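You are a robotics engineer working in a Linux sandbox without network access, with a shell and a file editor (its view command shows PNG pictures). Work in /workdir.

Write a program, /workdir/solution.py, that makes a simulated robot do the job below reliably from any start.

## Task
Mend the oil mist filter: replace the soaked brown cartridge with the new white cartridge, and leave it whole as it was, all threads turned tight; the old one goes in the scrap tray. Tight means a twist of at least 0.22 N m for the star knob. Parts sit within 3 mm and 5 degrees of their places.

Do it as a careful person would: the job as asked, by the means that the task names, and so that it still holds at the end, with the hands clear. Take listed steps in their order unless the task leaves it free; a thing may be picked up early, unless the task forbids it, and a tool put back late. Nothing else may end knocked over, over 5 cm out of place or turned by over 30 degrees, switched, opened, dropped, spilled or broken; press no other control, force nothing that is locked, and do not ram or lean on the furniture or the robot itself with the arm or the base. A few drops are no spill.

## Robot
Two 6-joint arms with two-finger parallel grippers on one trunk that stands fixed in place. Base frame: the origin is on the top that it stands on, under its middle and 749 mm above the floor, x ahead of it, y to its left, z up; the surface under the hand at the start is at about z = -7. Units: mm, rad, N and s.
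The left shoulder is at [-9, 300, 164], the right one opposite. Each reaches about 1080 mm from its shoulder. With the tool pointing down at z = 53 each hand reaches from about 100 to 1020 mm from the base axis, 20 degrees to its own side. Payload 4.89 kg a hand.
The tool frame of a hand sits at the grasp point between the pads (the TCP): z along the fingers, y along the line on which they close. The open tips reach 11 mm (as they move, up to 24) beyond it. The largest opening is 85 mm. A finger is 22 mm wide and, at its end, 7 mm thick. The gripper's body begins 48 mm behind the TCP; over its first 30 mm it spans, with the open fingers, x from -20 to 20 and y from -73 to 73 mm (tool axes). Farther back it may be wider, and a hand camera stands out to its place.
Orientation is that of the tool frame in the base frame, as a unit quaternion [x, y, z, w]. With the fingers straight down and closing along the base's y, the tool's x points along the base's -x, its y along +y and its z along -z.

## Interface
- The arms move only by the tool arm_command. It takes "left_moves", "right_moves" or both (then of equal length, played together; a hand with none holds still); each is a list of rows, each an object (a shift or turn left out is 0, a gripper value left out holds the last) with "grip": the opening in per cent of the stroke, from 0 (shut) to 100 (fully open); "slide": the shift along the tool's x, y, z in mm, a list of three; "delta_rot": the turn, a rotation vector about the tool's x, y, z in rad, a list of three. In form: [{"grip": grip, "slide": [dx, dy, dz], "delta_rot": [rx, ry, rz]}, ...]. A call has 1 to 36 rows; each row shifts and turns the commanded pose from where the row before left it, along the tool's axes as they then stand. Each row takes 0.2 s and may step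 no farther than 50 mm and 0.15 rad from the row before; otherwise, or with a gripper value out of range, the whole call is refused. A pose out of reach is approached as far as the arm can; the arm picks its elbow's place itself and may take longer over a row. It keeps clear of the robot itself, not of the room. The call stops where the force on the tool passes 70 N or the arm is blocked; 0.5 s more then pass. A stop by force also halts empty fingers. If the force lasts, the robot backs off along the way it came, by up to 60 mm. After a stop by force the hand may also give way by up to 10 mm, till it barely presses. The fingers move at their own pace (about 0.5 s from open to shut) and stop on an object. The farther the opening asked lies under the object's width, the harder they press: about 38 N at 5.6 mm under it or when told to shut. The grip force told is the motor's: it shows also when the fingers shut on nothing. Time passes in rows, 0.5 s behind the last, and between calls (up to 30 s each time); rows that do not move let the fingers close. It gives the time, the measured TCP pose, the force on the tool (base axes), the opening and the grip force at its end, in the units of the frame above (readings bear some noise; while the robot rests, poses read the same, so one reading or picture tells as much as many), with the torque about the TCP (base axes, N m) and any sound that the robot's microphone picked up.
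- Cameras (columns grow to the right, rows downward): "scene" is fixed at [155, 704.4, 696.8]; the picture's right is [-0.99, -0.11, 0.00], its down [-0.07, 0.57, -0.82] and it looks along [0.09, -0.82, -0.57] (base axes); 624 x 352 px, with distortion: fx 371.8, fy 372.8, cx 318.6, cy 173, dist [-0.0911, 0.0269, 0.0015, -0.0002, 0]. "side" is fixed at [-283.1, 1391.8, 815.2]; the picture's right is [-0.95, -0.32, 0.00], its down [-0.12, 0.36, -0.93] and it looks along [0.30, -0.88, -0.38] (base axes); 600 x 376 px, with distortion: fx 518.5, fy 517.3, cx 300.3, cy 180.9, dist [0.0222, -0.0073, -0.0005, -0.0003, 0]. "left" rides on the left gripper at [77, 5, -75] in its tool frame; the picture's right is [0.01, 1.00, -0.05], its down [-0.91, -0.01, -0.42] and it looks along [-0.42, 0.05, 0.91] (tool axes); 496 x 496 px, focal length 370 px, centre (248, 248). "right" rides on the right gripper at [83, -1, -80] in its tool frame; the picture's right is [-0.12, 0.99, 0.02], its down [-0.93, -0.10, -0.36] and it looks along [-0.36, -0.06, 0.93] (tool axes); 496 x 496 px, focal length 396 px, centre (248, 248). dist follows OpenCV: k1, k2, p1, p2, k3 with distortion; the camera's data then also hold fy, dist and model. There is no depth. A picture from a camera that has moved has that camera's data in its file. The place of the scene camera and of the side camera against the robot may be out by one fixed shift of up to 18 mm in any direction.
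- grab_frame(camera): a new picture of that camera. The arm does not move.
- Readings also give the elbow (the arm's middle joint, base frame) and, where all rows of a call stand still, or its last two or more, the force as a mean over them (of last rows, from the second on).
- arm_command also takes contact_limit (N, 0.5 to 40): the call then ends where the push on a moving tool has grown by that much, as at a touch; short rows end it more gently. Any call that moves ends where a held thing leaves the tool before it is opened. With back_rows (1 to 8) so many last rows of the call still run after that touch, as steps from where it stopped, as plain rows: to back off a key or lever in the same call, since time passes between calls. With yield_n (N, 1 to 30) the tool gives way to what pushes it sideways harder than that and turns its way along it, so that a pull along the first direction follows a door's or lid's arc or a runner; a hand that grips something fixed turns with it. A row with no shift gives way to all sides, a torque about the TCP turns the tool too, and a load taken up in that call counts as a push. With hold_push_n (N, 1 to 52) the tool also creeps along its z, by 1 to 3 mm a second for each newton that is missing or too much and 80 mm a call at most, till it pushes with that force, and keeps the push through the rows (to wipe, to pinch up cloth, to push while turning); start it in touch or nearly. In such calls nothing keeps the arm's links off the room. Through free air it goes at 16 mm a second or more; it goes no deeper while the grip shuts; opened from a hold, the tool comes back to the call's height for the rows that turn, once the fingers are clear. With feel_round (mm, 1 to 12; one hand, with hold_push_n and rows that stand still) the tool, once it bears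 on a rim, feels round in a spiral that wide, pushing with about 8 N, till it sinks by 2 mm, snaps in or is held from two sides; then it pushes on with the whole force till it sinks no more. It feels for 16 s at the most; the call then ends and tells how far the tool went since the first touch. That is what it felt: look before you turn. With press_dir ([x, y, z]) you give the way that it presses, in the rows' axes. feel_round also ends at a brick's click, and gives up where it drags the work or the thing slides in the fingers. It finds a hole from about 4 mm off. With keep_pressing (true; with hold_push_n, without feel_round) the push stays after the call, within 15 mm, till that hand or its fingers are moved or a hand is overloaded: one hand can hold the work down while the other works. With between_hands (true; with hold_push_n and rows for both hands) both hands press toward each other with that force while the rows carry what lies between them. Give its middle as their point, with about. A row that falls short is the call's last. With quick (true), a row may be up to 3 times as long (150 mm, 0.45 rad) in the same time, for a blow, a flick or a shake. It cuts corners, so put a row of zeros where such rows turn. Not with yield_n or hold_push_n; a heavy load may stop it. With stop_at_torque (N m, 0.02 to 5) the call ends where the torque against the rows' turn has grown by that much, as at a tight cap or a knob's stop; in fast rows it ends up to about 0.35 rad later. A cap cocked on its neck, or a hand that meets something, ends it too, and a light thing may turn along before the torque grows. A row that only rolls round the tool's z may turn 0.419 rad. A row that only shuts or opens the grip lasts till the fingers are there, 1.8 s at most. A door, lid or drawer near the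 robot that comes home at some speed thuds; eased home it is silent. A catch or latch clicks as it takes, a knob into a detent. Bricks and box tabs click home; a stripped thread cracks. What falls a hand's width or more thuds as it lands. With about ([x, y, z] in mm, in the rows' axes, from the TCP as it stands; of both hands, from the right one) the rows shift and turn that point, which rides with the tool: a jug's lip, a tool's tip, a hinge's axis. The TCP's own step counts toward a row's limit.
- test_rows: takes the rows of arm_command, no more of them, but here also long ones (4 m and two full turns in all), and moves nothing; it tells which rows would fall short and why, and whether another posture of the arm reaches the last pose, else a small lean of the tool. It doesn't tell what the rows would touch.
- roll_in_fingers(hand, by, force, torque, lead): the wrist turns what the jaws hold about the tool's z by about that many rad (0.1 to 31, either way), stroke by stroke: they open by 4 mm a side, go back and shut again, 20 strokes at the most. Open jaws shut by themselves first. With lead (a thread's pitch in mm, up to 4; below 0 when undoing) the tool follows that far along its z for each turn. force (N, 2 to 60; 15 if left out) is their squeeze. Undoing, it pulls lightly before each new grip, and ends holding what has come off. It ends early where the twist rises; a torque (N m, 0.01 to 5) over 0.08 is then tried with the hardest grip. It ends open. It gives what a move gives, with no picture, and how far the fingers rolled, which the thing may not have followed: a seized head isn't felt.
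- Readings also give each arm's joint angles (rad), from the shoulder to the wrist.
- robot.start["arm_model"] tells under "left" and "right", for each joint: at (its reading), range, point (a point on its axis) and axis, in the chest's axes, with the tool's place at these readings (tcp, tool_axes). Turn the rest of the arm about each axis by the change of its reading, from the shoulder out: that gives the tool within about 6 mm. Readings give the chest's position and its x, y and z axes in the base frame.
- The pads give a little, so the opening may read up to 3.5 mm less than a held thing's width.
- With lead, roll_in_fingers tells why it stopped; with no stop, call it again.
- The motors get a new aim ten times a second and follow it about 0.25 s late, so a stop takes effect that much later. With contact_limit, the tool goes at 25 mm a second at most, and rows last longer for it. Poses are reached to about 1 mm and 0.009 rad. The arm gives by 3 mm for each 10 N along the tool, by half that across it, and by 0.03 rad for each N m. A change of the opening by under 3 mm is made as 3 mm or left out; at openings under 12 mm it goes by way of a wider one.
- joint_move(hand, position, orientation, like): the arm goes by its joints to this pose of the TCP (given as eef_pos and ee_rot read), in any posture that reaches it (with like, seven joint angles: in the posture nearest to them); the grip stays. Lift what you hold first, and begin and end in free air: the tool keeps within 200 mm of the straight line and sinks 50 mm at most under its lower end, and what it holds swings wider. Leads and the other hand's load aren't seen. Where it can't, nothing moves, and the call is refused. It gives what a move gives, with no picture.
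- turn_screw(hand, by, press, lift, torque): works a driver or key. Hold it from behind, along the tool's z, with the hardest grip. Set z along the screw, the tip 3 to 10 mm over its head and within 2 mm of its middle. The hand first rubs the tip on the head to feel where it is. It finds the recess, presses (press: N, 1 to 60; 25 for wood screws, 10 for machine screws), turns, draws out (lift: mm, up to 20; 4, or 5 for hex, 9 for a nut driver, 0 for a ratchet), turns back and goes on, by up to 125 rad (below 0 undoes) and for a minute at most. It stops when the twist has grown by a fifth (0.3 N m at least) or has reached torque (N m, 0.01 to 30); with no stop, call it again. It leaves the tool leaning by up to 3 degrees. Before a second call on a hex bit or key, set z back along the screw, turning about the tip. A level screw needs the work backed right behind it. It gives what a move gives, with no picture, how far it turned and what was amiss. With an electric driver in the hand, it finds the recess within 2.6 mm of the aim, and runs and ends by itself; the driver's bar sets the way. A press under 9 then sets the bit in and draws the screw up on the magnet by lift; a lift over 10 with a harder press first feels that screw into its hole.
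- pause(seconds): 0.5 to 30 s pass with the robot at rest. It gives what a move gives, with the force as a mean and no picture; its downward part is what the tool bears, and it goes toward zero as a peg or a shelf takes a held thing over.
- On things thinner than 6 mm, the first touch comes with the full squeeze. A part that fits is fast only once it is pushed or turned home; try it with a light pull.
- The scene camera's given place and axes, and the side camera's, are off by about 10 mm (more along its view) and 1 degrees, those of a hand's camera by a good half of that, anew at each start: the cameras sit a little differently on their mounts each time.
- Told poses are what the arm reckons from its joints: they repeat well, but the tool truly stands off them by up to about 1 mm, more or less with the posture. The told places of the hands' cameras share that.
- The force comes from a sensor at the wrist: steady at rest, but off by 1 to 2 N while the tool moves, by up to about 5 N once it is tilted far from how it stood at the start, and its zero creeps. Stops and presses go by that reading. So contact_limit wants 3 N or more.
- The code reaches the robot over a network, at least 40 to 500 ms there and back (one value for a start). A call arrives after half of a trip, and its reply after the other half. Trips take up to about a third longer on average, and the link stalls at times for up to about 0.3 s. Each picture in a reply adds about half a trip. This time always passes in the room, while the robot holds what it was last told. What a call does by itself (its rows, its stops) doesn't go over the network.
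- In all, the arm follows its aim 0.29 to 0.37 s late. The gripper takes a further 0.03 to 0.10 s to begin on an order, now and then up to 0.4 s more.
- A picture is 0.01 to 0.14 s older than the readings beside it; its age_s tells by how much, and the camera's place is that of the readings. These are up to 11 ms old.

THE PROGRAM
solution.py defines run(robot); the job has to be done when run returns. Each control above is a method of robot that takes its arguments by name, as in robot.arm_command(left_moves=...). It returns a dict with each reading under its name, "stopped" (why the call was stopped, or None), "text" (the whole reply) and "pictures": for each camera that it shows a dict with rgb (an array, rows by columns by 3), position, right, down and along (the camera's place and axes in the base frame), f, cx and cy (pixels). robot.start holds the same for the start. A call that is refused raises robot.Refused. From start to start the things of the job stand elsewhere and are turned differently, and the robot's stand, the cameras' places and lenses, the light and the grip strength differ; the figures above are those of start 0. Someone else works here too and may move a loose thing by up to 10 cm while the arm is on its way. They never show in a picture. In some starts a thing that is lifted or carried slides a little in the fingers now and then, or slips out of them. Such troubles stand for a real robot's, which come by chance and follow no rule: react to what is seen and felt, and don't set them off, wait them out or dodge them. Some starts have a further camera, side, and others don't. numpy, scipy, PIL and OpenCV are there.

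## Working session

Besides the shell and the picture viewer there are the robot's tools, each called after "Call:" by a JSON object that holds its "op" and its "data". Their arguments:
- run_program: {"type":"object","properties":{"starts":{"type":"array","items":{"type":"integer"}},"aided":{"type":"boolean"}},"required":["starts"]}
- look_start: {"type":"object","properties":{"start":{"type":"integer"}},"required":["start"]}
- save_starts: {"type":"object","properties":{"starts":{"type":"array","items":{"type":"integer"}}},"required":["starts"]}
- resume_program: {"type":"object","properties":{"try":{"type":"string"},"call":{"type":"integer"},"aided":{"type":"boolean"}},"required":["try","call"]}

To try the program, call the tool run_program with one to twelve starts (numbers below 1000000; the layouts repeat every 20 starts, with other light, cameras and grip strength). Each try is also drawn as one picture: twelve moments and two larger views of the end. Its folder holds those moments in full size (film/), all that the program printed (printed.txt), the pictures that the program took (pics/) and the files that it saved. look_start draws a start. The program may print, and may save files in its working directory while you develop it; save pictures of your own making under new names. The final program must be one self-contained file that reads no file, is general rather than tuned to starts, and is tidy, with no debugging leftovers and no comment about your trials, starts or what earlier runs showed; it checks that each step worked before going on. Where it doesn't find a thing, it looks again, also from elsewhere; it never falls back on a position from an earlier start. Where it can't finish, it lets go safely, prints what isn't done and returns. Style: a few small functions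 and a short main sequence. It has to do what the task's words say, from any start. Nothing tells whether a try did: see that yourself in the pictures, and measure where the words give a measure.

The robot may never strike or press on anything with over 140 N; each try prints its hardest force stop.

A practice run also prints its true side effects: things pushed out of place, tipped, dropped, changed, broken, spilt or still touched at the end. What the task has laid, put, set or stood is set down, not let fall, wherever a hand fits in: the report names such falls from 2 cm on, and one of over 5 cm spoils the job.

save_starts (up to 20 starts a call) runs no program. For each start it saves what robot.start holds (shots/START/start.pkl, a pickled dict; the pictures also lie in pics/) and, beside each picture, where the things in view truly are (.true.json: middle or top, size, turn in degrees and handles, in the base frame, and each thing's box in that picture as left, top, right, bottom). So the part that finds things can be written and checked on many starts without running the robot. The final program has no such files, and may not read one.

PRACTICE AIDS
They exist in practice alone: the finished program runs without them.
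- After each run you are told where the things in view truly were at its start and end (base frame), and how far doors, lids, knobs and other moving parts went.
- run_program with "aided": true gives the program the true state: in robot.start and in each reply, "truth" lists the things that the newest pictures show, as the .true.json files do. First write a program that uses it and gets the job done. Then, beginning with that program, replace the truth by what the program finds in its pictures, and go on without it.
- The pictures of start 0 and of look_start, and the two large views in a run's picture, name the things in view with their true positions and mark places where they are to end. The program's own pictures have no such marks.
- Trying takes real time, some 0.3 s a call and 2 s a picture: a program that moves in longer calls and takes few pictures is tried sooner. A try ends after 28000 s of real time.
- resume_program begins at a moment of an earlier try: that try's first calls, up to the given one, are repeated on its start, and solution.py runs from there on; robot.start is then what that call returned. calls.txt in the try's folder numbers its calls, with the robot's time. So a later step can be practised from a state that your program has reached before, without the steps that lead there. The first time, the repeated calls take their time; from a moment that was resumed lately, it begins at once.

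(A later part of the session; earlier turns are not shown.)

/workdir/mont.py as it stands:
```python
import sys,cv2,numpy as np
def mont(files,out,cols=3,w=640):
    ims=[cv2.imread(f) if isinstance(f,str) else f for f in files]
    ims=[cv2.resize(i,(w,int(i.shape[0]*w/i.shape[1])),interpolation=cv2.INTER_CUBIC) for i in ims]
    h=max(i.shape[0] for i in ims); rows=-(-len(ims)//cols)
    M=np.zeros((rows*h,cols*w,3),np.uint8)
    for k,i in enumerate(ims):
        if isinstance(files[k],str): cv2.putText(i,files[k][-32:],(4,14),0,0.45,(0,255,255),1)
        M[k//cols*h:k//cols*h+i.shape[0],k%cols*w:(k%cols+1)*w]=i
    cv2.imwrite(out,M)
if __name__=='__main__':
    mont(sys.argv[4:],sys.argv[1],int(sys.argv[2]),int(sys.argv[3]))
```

View /workdir/pics/m1.png

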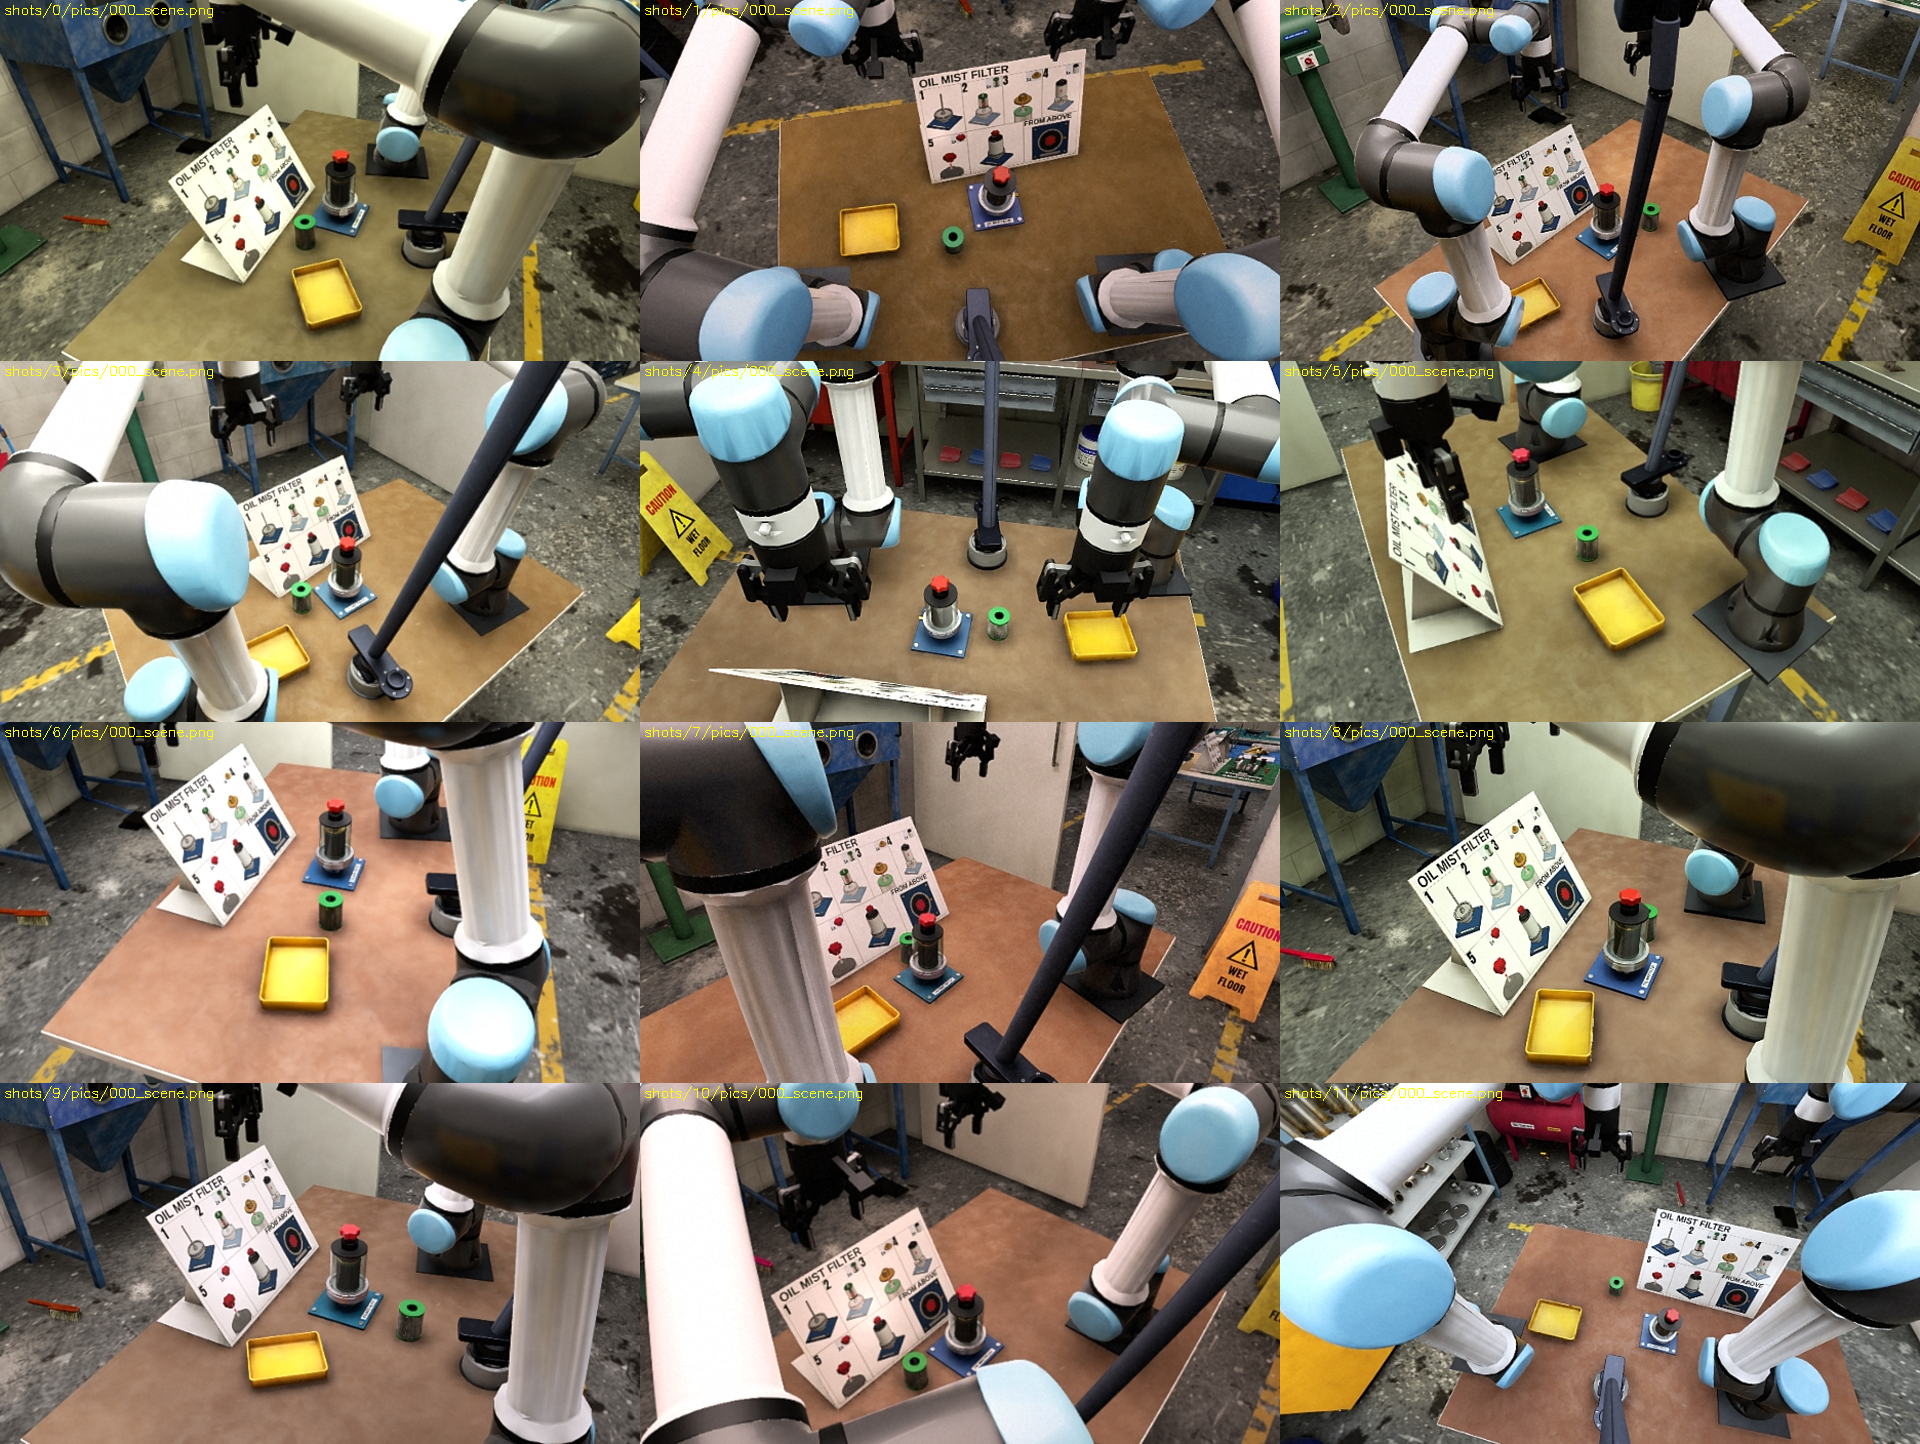

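View /workdir/pics/m2.png

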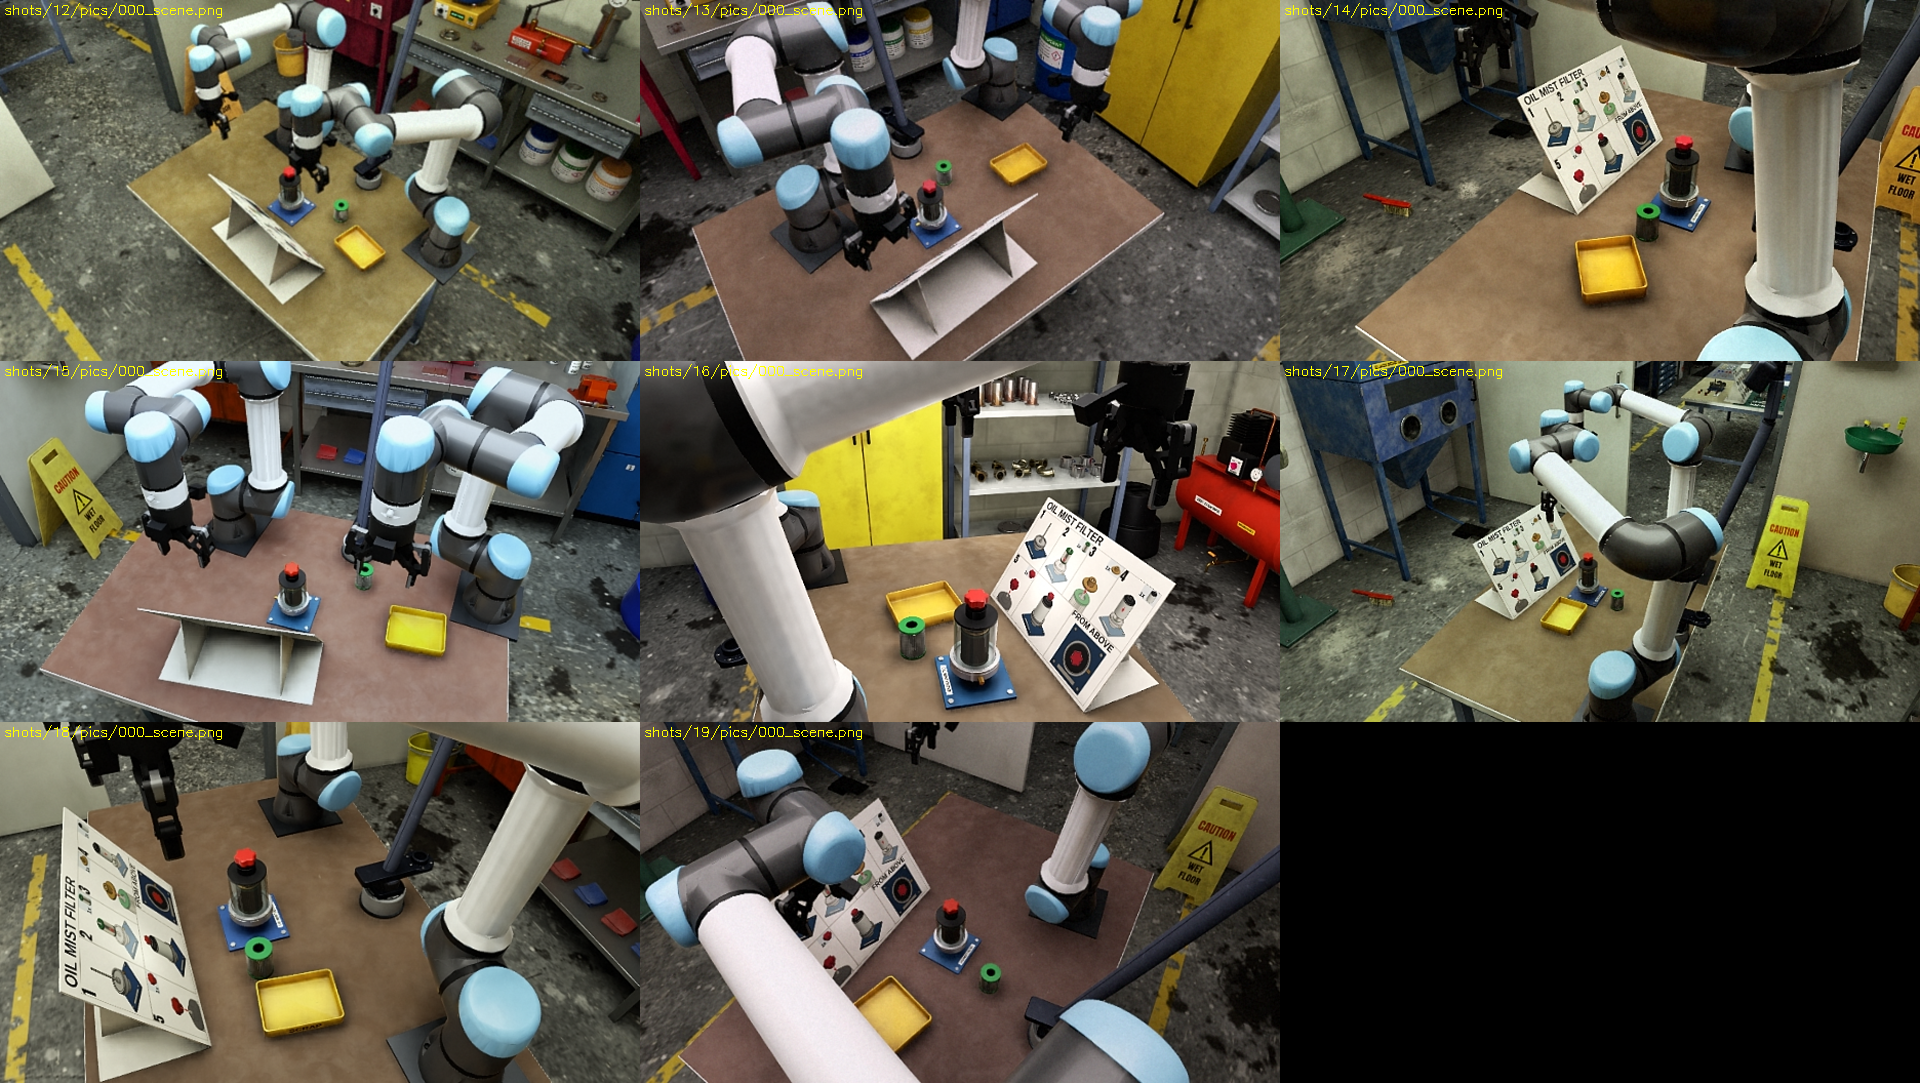

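```bash
cd /workdir; cat > base.py <<'E'
import numpy as np, cv2, pickle
from scipy.spatial.transform import Rotation as Rot
DOWN=np.diag([-1.,1,-1])
def ori(yaw=0,pitch=0):
    return Rot.from_euler('z',yaw).as_matrix()@Rot.from_euler('y',-pitch).as_matrix()@DOWN
class Arm:
    def __init__(s,robot,hand):
        s.r=robot; s.h=hand; s.last=robot.start
    @property
    def p(s): return np.array(s.last[s.h+'_eef_pos'],float)
    @property
    def R(s): return Rot.from_quat(s.last[s.h+'_ee_rot']).as_matrix()
    @property
    def w(s): return s.last[s.h+'_width']
    @property
    def F(s): return np.array(s.last[s.h+'_ft_force'])
    def show(s,tag=''):
        l=s.last
        print(tag,'t',l['t'],'p',s.p,'rv',np.round(Rot.from_matrix(s.R@DOWN.T).as_rotvec(),3),'w',s.w,'gf',l[s.h+'_grip_force'],'F',s.F,'T',l[s.h+'_wrist_torque'],l['stopped'])
    def rows(s,rows,**k):
        for i in range(0,len(rows),36):
            s.last=s.r.arm_command(**{s.h+'_moves':rows[i:i+36]},**k)
            if s.last['stopped']: break
        return s.last
    def go(s,p=None,R=None,grip=None,step=40,**k):
        p0,R0=s.p,s.R
        p=p0 if p is None else np.array(p,float); R=R0 if R is None else R
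        rv=Rot.from_matrix(R0.T@R).as_rotvec()
        n=int(max(1,np.ceil(np.linalg.norm(p-p0)/step),np.ceil(np.linalg.norm(rv)/0.14)))
        rows=[]
        for i in range(n):
            Ri=R0@Rot.from_rotvec(rv*i/n).as_matrix()
            r={'slide':(Ri.T@(p-p0)/n).tolist(),'delta_rot':(rv/n).tolist()}
            if grip is not None: r['grip']=grip
            rows.append(r)
        return s.rows(rows,**k)
    def grip(s,mm):
        return s.rows([{'grip':float(np.clip(mm/85*100,0,100))}])
    def pic(s,cam=None):
        cam=cam or s.h
        o=s.r.grab_frame(camera=cam)
        return o['pictures'][cam]
def truth(o,name):
    for t in o['truth']:
        if t['name']==name: return t
E
cat > e1.py <<'E'
def run(robot):
    print(robot.start.get('truth'))
    a=Arm(robot,'right'); l=Arm(robot,'left')
    k=np.array(truth(robot.start,'star knob')['centre'])
    l.go([330,330,430]); l.show('l'); print(l.last['text']); print(l.last.keys(), l.last['pictures'].keys())
    a.go([k[0],k[1],420]); a.show(); a.pic()
    a.go([k[0],k[1],330]); a.show(); a.pic()
    a.go([k[0],k[1],260]); a.show(); a.pic()
    a.go([k[0],k[1],225]); a.show(); a.pic()
    a.go([k[0],k[1],330]); a.show()
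    a.go([330,-100,300],ori(-0.28,0.4)); a.show(); a.pic()
    a.go([350,20,300],ori(-0.28,0.4)); a.show(); a.pic()
    a.go([200,-260,300],ori(1.57,0)); a.show(); a.pic()
    a.go([k[0],-230,150],ori(1.57,0.6)); a.show(); a.pic()
    a.go([k[0],-220,90],ori(1.57,0.7)); a.show(); a.pic()
    o=robot.grab_frame(camera='scene'); print(o['text'],o.keys())
E
cat base.py e1.py > solution.py
```

```text
(no output)
```

Call:
{"op": "run_program", "data": {"starts": [0], "aided": true}}

```text
start 0: the program ran to its end; ended at 21 s after 21 calls; force stops 0; side effects: none; picture: runs/002_start0/film.png
truly, at the start (base frame, mm): white cartridge middle [299.0, 1.0, 29.0], turned -2.0 degrees; brass retainer middle [223.0, -114.0, 134.0], turned -105.0 degrees; filter hood middle [223.0, -114.0, 111.0], turned -105.0 degrees; star knob middle [223.0, -114.0, 185.0], turned 47.0 degrees; soaked brown cartridge middle [223.0, -114.0, 88.0], turned -105.0 degrees; mist scrap top [227.0, 164.0, -3.0], turned -65.0 degrees; leaflet middle [454.0, -66.0, 120.0], turned -106.0 degrees
truly, at the end (base frame, mm): white cartridge middle [299.0, 1.0, 29.0], turned -2.0 degrees; brass retainer middle [223.0, -114.0, 134.0], turned -105.0 degrees; filter hood middle [223.0, -114.0, 111.0], turned -105.0 degrees; star knob middle [223.0, -114.0, 185.0], turned 47.0 degrees; soaked brown cartridge middle [223.0, -114.0, 88.0], turned -105.0 degrees; mist scrap top [227.0, 164.0, -3.0], turned -65.0 degrees; leaflet middle [454.0, -66.0, 120.0], turned -106.0 degrees
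-0.006 -0.002  0.002] w 85.3 gf 0.1 F [-0.1 -0.7 -0.2] T [0.11, -0.03, 0.01] None
t: 2.1
left_eef_pos: [329.3, 329.4, 429.7]
left_ee_rot: [-0.001, 1.0, -0.003, 0.001]
left_ft_force: [-0.1, -0.7, -0.2]
left_wrist_torque: [0.11, -0.03, 0.01]
left_width: 85.3
left_grip_force: 0.1
left_joint angles: [-0.171, -0.532, 0.0, 1.733, 1.203, 1.566, -0.171]
left_elbow: [-150.9, 376.0, 529.9]
right_eef_pos: [461.2, -319.8, 415.1]
right_ee_rot: [0.0, 1.0, -0.001, 0.001]
right_ft_force: [0.0, 0.0, 0.2]
right_wrist_torque: [-0.01, 0.0, 0.0]
right_width: 85.3
right_grip_force: 0.0
right_joint angles: [-0.086, -0.22, 0.0, 1.59, 1.37, 1.571, -0.084]
right_elbow: [-32.1, -405.1, 579.0]
left joints allow a turn about the tool's z of: [2.793, -3.142]
chest position: [-0.1, 0.1, 164.2]
chest axes: [[1.0, 0.0001, 0.0], [-0.0001, 1.0, 0.0], [0.0, 0.0, 1.0]]
dict_keys(['stopped', 'text', 't', 'left_eef_pos', 'left_ee_rot', 'left_ft_force', 'left_wrist_torque', 'left_width', 'left_grip_force', 'left_joint angles', 'left_elbow', 'right_eef_pos', 'right_ee_rot', 'right_ft_force', 'right_wrist_torque', 'right_width', 'right_grip_force', 'right_joint angles', 'right_elbow', "left joints allow a turn about the tool's z of", 'chest position', 'chest axes', 'truth', 'pictures']) dict_keys([])
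 t 4.5 p [ 222.3 -114.3  419.9] rv [-0.004 -0.004  0.   ] w 85.3 gf 0.0 F [0.  0.  0.5] T [0.02, 0.0, 0.0] None
 t 6.2 p [ 223.2 -113.9  330.2] rv [-0.002  0.     0.   ] w 85.3 gf 0.0 F [0.4 0.3 0.1] T [-0.05, 0.06, 0.0] None
 t 7.7 p [ 222.5 -113.7  259.9] rv [-0.002  0.     0.   ] w 85.3 gf 0.1 F [0.1 0.2 0.4] T [-0.02, 0.05, 0.01] None
 t 8.9 p [ 223.8 -114.5  225.2] rv [0. 0. 0.] w 85.3 gf 0.0 F [0.4 0.4 0. ] T [-0.06, 0.08, 0.01] None
 t 10.6 p [ 222.  -113.9  329.8] rv [ 0.002 -0.004  0.   ] w 85.3 gf 0.1 F [-0.3  0.4 -0.2] T [-0.07, -0.03, -0.01] None
 t 12.2 p [330.5 -99.1 300.5] rv [-0.063 -0.39  -0.275] w 85.3 gf 0.0 F [ 0.4  1.8 -0.2] T [-0.26, 0.06, -0.09] None
 t 14.0 p [350.2  19.6 299.8] rv [-0.061 -0.402 -0.275] w 85.3 gf 0.0 F [ 0.2  1.5 -0.6] T [-0.21, 0.01, -0.07] None
 t 17.8 p [ 199.8 -260.   297.6] rv [ 0.004 -0.009  1.568] w 85.3 gf 0.0 F [0.  0.3 0.1] T [-0.04, 0.03, 0.02] None
 t 19.5 p [ 212.8 -242.8  214.9] rv [ 0.268 -0.265  1.554] w 85.3 gf 0.1 F [-0.1 -0.2  0.4] T [0.01, -0.03, 0.0] None
 t 20.8 p [ 212.7 -242.9  214.9] rv [ 0.268 -0.263  1.554] w 85.3 gf 0.3 F [-0.3 -0.3  0.2] T [0.03, -0.05, -0.01] None
taken dict_keys(['stopped', 'text', 'taken', 'truth', 'pictures'])
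```

```bash
cd /workdir; ls runs/002_start0 runs/002_start0/pics; cat runs/002_start0/calls.txt; python3 mont.py pics/m1.png 3 640 runs/002_start0/pics/*right.png
```

```text
runs/002_start0:
calls.txt
film
film.png
pics
printed.txt
solution.py

runs/002_start0/pics:
000_left.json
000_left.png
000_right.json
000_right.png
000_scene.json
000_scene.png
000_side.json
000_side.png
003_right.json
003_right.png
006_right.json
006_right.png
008_right.json
008_right.png
010_right.json
010_right.png
014_right.json
014_right.png
016_right.json
016_right.png
019_right.json
019_right.png
021_right.json
021_right.png
023_right.json
023_right.png
024_scene.json
024_scene.png
1 2.1 s arm_command
2 4.5 s arm_command
3 4.7 s grab_frame
4 6.2 s arm_command
5 6.4 s grab_frame
6 7.7 s arm_command
7 7.8 s grab_frame
8 8.9 s arm_command
9 9.1 s grab_frame
10 10.6 s arm_command
11 12.2 s arm_command
12 12.3 s grab_frame
13 14.0 s arm_command
14 14.2 s grab_frame
15 17.8 s arm_command
16 18.0 s grab_frame
17 19.5 s arm_command
18 19.7 s grab_frame
19 20.8 s arm_command
20 20.9 s grab_frame
21 21.2 s grab_frame
```

View /workdir/pics/m1.png

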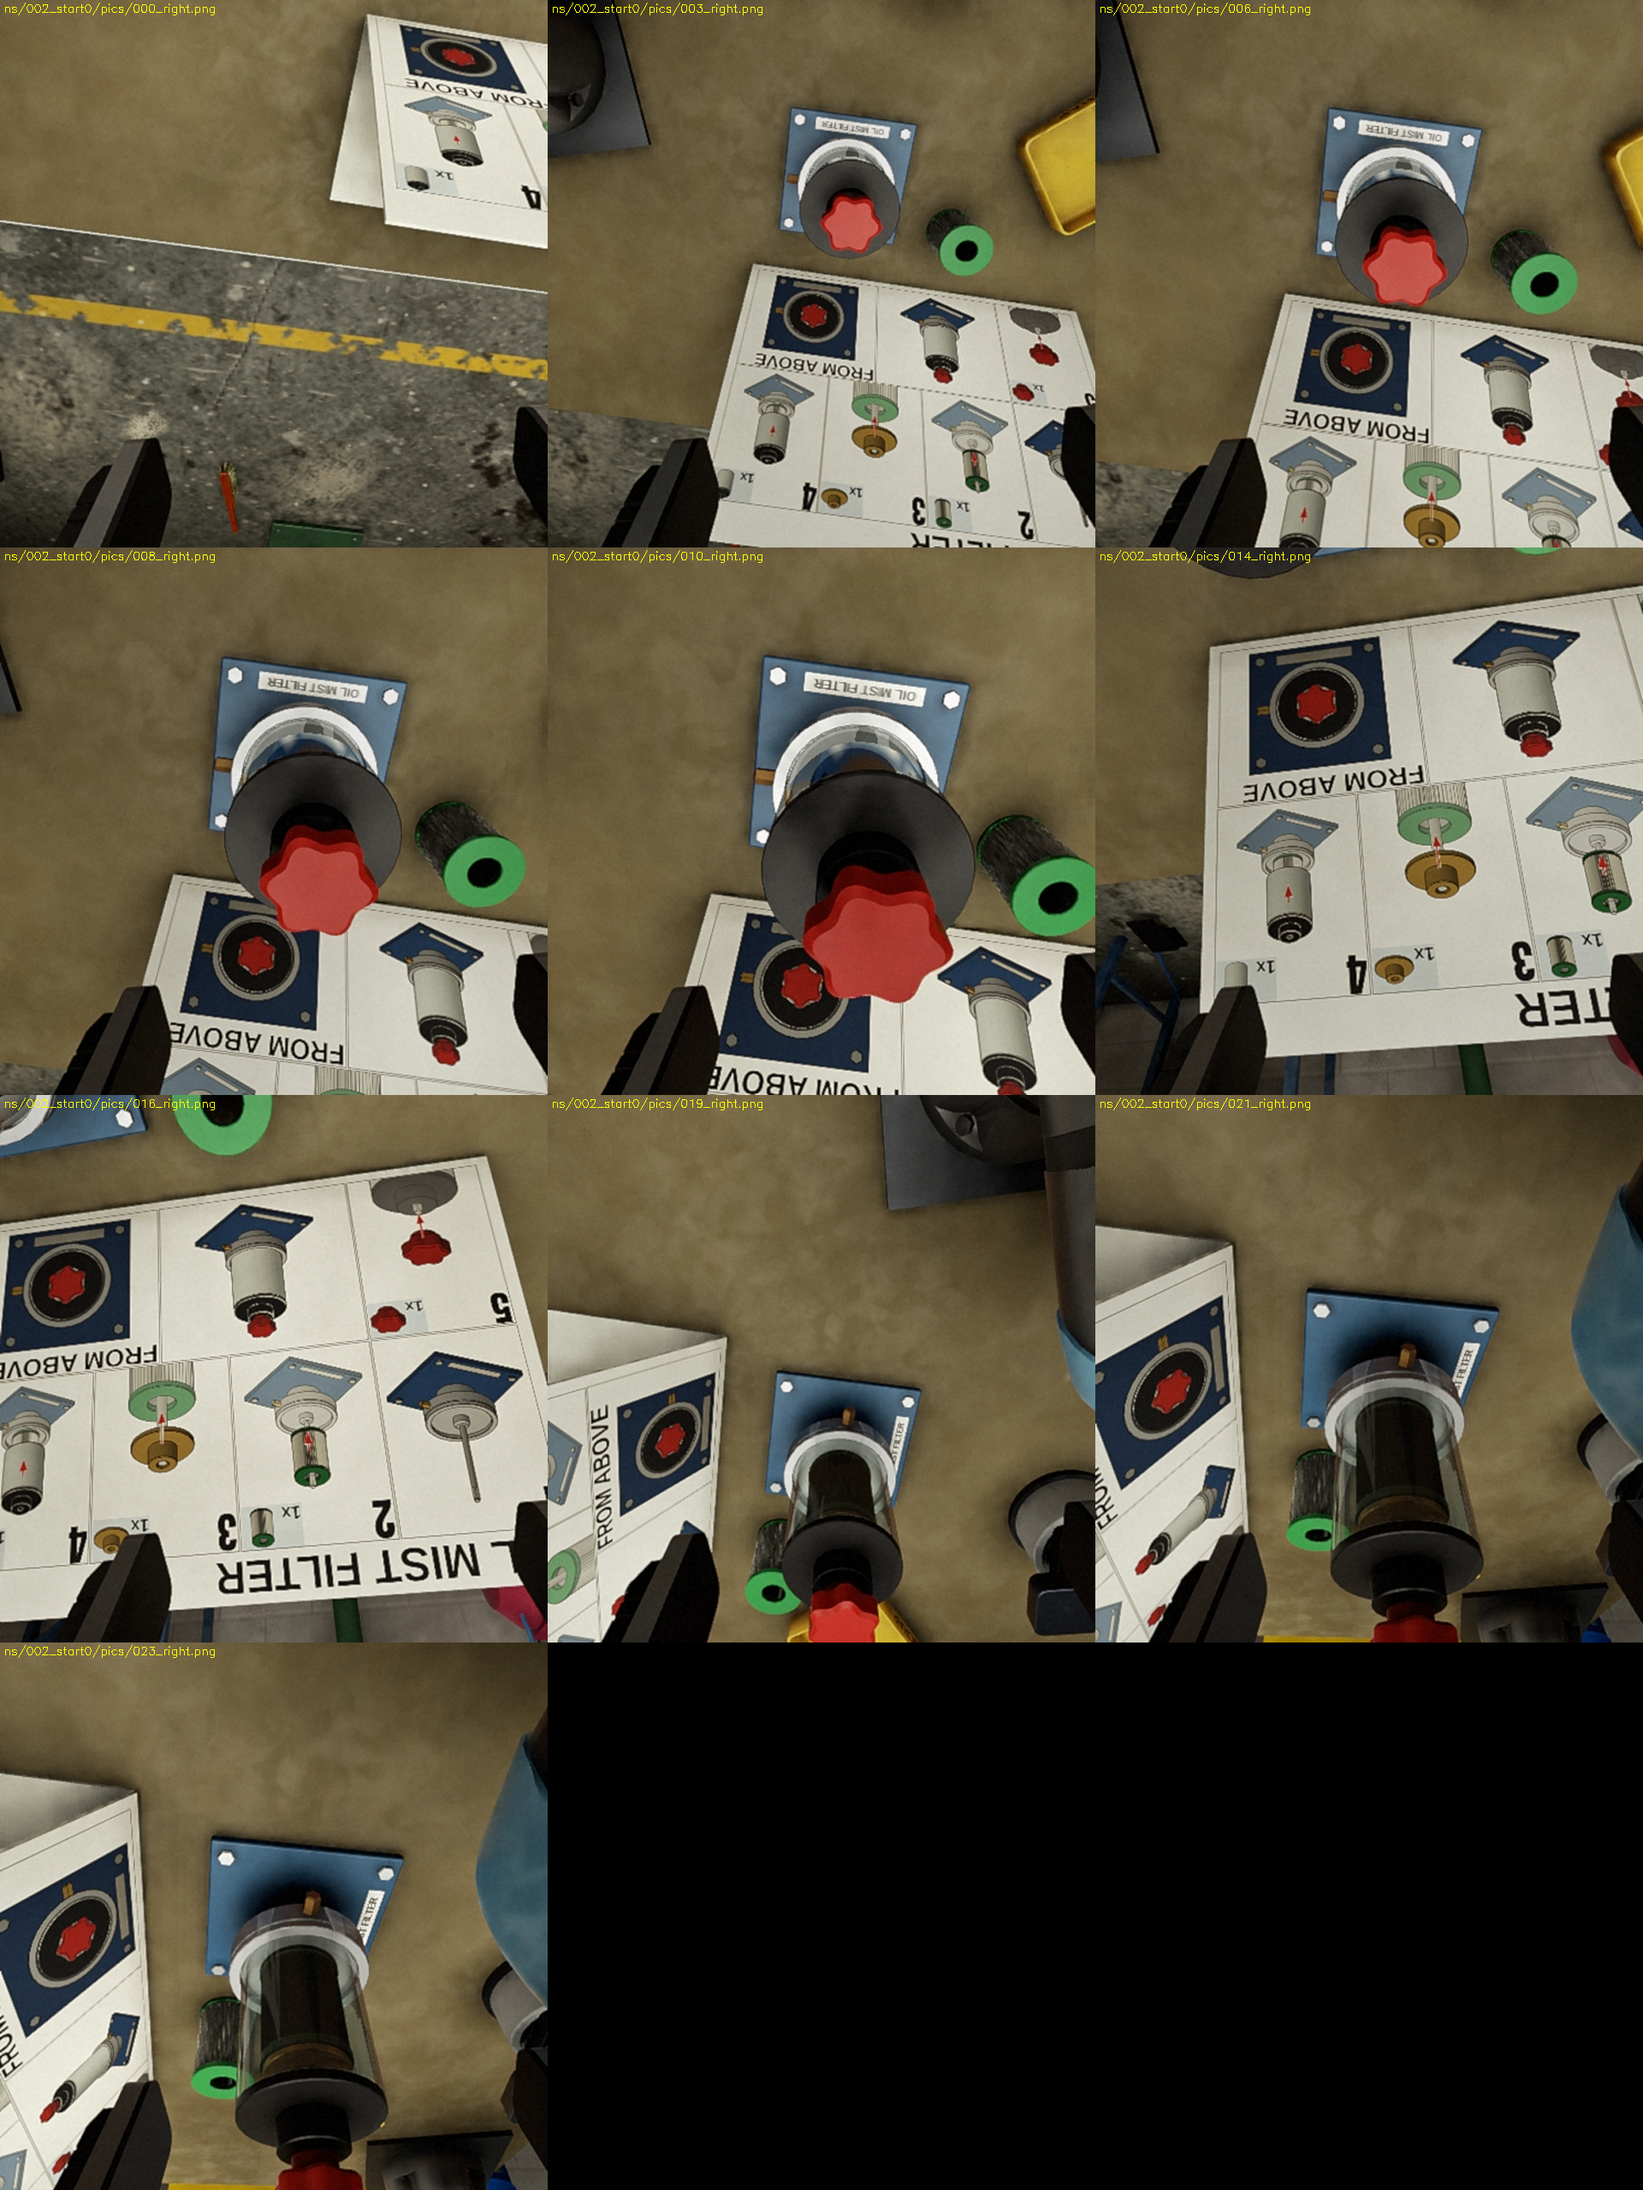

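View /workdir/runs/002_start0/film.png

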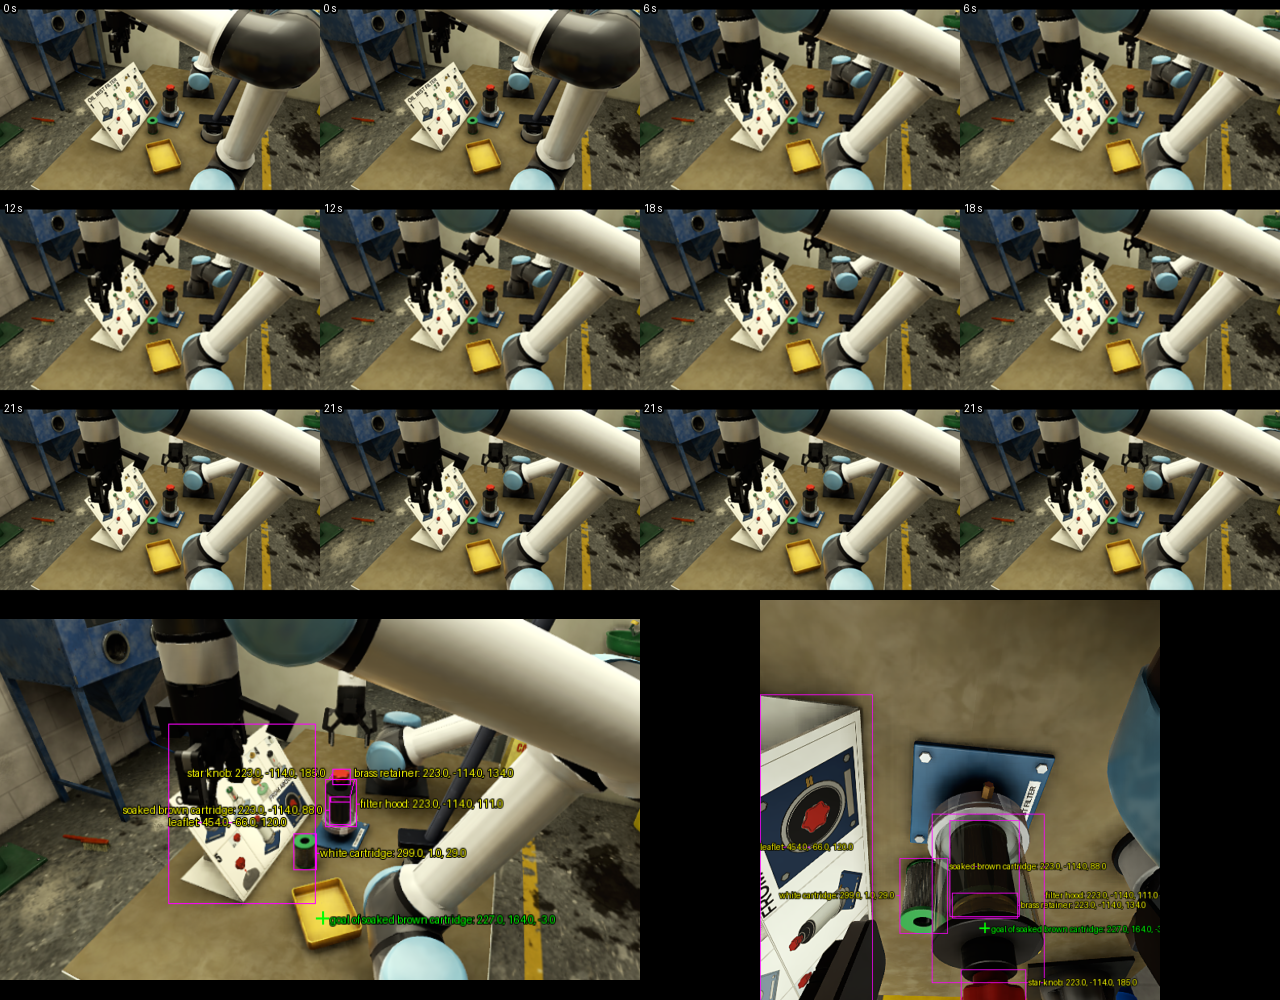

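```bash
cd /workdir; python3 -c "
import cv2,numpy as np
a=cv2.imread('runs/002_start0/pics/014_right.png')[::-1,::-1];b=cv2.imread('runs/002_start0/pics/016_right.png')[::-1,::-1]
cv2.imwrite('pics/m1.png',cv2.resize(np.hstack([b[70:450,0:330],a[70:450,0:400]]),None,fx=2.4,fy=2.4,interpolation=cv2.INTER_CUBIC))"; head -c 1500 runs/002_start0/printed.txt; ls runs/002_start0/film; python3 -c "
from PIL import Image; import glob
print([Image.open(f).size for f in glob.glob('runs/002_start0/film/*')])"
```

```text
[{'name': 'white cartridge', 'centre': [299.0, 1.0, 29.0], 'size': [54.0, 53.0, 73.0], 'yaw': -2.0, 'tilt': 0, 'foot_top_z': [-7.0, 66.0]}, {'name': 'brass retainer', 'centre': [223.0, -114.0, 134.0], 'size': [50.0, 50.0, 19.0], 'yaw': -105.0, 'tilt': 0, 'foot_top_z': [125.0, 144.0]}, {'name': 'filter hood', 'centre': [223.0, -114.0, 111.0], 'size': [80.0, 80.0, 119.0], 'yaw': -105.0, 'tilt': 0, 'foot_top_z': [51.0, 171.0]}, {'name': 'star knob', 'centre': [223.0, -114.0, 185.0], 'size': [42.0, 42.0, 25.0], 'yaw': 47.0, 'tilt': 0, 'foot_top_z': [173.0, 198.0]}, {'name': 'soaked brown cartridge', 'centre': [223.0, -114.0, 88.0], 'size': [54.0, 53.0, 73.0], 'yaw': -105.0, 'tilt': 0, 'foot_top_z': [51.0, 125.0]}, {'name': 'mist scrap', 'top': [227.0, 164.0, -3.0], 'size': [145.0, 113.0], 'yaw': -65.0}, {'name': 'leaflet', 'centre': [454.0, -66.0, 120.0], 'size': [402.0, 184.0, 254.0], 'yaw': -106.0, 'tilt': 0, 'foot_top_z': [-7.0, 247.0]}]
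l t 2.1 p [329.3 329.4 429.7] rv [-0.006 -0.002  0.002] w 85.3 gf 0.1 F [-0.1 -0.7 -0.2] T [0.11, -0.03, 0.01] None
t: 2.1
left_eef_pos: [329.3, 329.4, 429.7]
left_ee_rot: [-0.001, 1.0, -0.003, 0.001]
left_ft_force: [-0.1, -0.7, -0.2]
left_wrist_torque: [0.11, -0.03, 0.01]
left_width: 85.3
left_grip_force: 0.1
left_joint angles: [-0.171, -0.532, 0.0, 1.733, 1.203, 1.566, -0.171]
left_elbow: [-150.9, 376.0, 529.9]
right_eef_pos: [461.2, -319.8, 415.1]
right_ee_rot: [0.0, 1.0, -0.001, 0.001]
right_ft_force: [0.0, 0.0, 0.2]
right_wrist_torque: [-00_0s.png
01_0s.png
02_6s.png
03_6s.png
04_12s.png
05_12s.png
06_18s.png
07_18s.png
08_21s.png
09_21s.png
10_21s.png
11_21s.png
[(640, 400), (640, 400), (640, 400), (640, 400), (640, 400), (640, 400), (640, 400), (640, 400), (640, 400), (640, 400), (640, 400), (640, 400)]
```

View /workdir/pics/m1.png

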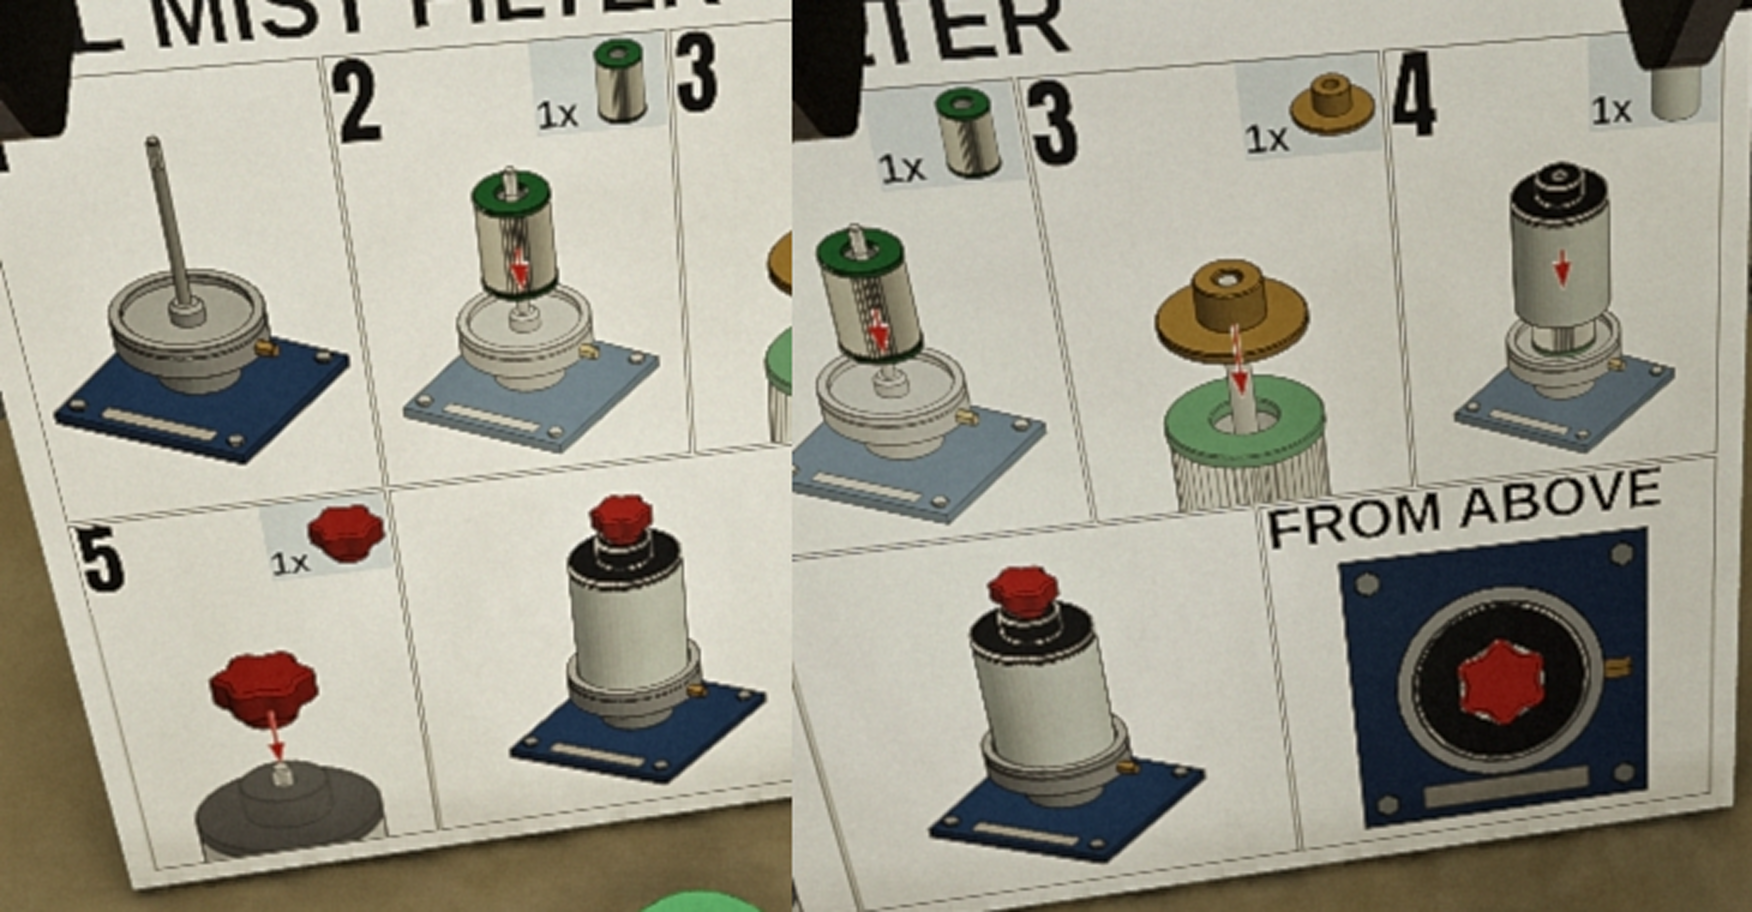

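```bash
cd /workdir; cat >> base.py <<'E'
def tt(a,*names):
    o=a.r.grab_frame(camera=a.h)
    for t in o['truth']:
        if any(n in t['name'] for n in names): print('   TRUE',t['name'],t.get('centre'),t['yaw'],t.get('tilt'),t.get('foot_top_z'))
def extra(o):
    return [l for l in o['text'].split('\n') if not l.startswith(('left_','right_','chest','t:'))]
E
cat > e2.py <<'E'
def run(robot):
    a=Arm(robot,'right'); l=Arm(robot,'left')
    K=truth(robot.start,'star knob'); k=np.array(K['centre']); top=K['foot_top_z'][1]
    l.go([330,330,430])
    a.go([k[0],k[1],330]); a.show()
    for i in range(3):
        a.rows([{}]); a.show('zero')
    for i in range(3):
        a.go([k[0],k[1],330]); a.show('corr')
    for i in range(4):
        a.rows([{'slide':[0.3,0,0]}]); a.show('x.3')
    for i in range(2):
        a.rows([{'slide':[0,0,10]}]); a.show('z10')
    a.grip(0); a.show('shut')
    a.go([k[0],k[1],top+34]); a.show()
    a.go([k[0],k[1],top+10],step=1,contact_limit=4); a.show('touch'); print(extra(a.last))
    a.go([k[0],k[1],top+40]); a.grip(60)
    yaw=np.radians((K['yaw']+30)%60-30)
    a.go([k[0],k[1],top+3],ori(yaw)); a.show(); a.go([k[0],k[1],top+3],ori(yaw)); a.show(); tt(a,'knob')
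    a.grip(0); a.show('grip'); print(extra(a.last)); tt(a,'knob')
    for i in range(8):
        a.last=robot.roll_in_fingers(hand='right',by=-6.28,force=30,lead=-1.5); a.show('roll'); print(extra(a.last)); tt(a,'knob')
        if a.last['right_grip_force']>5: break
E
cat base.py e2.py > solution.py
```

```text
(no output)
```

Call:
{"op": "run_program", "data": {"starts": [0], "aided": true}}

```text
start 0: the program ran to its end; ended at 179 s after 34 calls; force stops 0; side effects: mist knob is still touched; picture: runs/003_start0/film.png
truly, at the start (base frame, mm): white cartridge middle [299.0, 1.0, 29.0], turned -2.0 degrees; brass retainer middle [223.0, -114.0, 134.0], turned -105.0 degrees; filter hood middle [223.0, -114.0, 111.0], turned -105.0 degrees; star knob middle [223.0, -114.0, 185.0], turned 47.0 degrees; soaked brown cartridge middle [223.0, -114.0, 88.0], turned -105.0 degrees; mist scrap top [227.0, 164.0, -3.0], turned -65.0 degrees; leaflet middle [454.0, -66.0, 120.0], turned -106.0 degrees
truly, at the end (base frame, mm): white cartridge middle [299.0, 1.0, 29.0], turned -2.0 degrees; brass retainer middle [223.0, -114.0, 134.0], turned -105.0 degrees; filter hood middle [223.0, -114.0, 111.0], turned -105.0 degrees; star knob middle [223.0, -114.0, 196.0], turned -113.0 degrees; soaked brown cartridge middle [223.0, -114.0, 88.0], turned -105.0 degrees; mist scrap top [227.0, 164.0, -3.0], turned -65.0 degrees; leaflet middle [454.0, -66.0, 120.0], turned -106.0 degrees; scrap tray middle [227.0, 164.0, 8.0], turned -65.0 degrees
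  310.4] rv [ 0.    -0.002  0.   ] w 0.0 gf 30.3 F [-0.1 -0.5  0. ] T [0.07, -0.01, 0.02] None
 t 19.6 p [ 223.4 -113.8  232.1] rv [-0.002  0.     0.   ] w 0.0 gf 30.5 F [ 0.  -0.4 -0.1] T [0.06, 0.01, 0.0] None
touch t 22.8 p [ 223.2 -113.9  221.7] rv [ 0.    -0.002  0.   ] w 0.0 gf 30.7 F [0.4 0.1 1. ] T [-0.01, 0.08, 0.02] stopped in row 13 (right hand): the force on the tool changed by as much as was asked; the commanded pose now lies on the row's line, as far along as the tool got
["right joints allow a turn about the tool's z of: [2.269, -3.665]", "stopped in row 13 (right hand): the force on the tool changed by as much as was asked; the commanded pose now lies on the row's line, as far along as the tool got"]
 t 26.4 p [ 222.8 -113.8  201.4] rv [-0.002  0.    -0.222] w 60.8 gf 0.1 F [0.  0.1 0.3] T [-0.01, 0.0, 0.01] None
 t 27.4 p [ 222.8 -113.9  201.5] rv [-0.002  0.    -0.231] w 60.8 gf 0.0 F [-0.1  0.2  0.4] T [-0.03, -0.01, 0.02] None
   TRUE star knob [223.0, -114.0, 185.0] 47.0 0 [173.0, 198.0]
grip t 29.9 p [ 222.9 -114.   201.8] rv [-0.002  0.    -0.231] w 41.8 gf 38.6 F [-0.7 -0.5  2.4] T [0.0, 0.0, 0.01] None
["right joints allow a turn about the tool's z of: [2.094, -3.84]"]
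   TRUE star knob [223.0, -114.0, 185.0] 47.0 0 [173.0, 198.0]
roll t 56.0 p [ 223.  -113.9  203. ] rv [-0.003  0.003  2.901] w 61.2 gf 0.0 F [0.4 0.  0.4] T [-0.01, 0.08, 0.0] None
['fingers rolled: -6.283', 'strokes: 3']
   TRUE star knob [223.0, -114.0, 187.0] 47.0 0 [174.0, 199.0]
roll t 91.0 p [ 223.4 -114.   205. ] rv [ 0.    -0.009  2.899] w 61.2 gf 0.1 F [ 0.1 -0.1  0.3] T [0.01, 0.03, 0.0] None
['fingers rolled: -6.283', 'strokes: 3']
   TRUE star knob [223.0, -114.0, 188.0] 47.0 0 [175.0, 200.0]
roll t 125.2 p [ 222.6 -113.9  206.2] rv [0.006 0.009 2.899] w 61.2 gf 0.0 F [ 0.  -0.5  0.5] T [0.07, 0.02, 0.0] None
['fingers rolled: -6.283', 'strokes: 3']
   TRUE star knob [223.0, -114.0, 189.0] 47.0 0 [177.0, 202.0]
roll t 159.7 p [ 223.  -114.   207.4] rv [ 0.    -0.006  2.899] w 61.2 gf 0.1 F [ 0.2 -0.4  0.4] T [0.06, 0.05, 0.01] None
['fingers rolled: -6.283', 'strokes: 3']
   TRUE star knob [223.0, -114.0, 191.0] 46.0 0 [178.0, 203.0]
roll t 178.6 p [ 223.1 -113.8  213.1] rv [-0.     0.012 -3.034] w 42.1 gf 37.0 F [ 0.2 -0.3  0. ] T [0.05, 0.04, 0.0] it has come off its thread and is still held
['fingers rolled: -3.491', 'strokes: 2', 'stopped: it has come off its thread and is still held']
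   TRUE star knob [223.0, -114.0, 196.0] -113.0 0 [183.0, 209.0]
```

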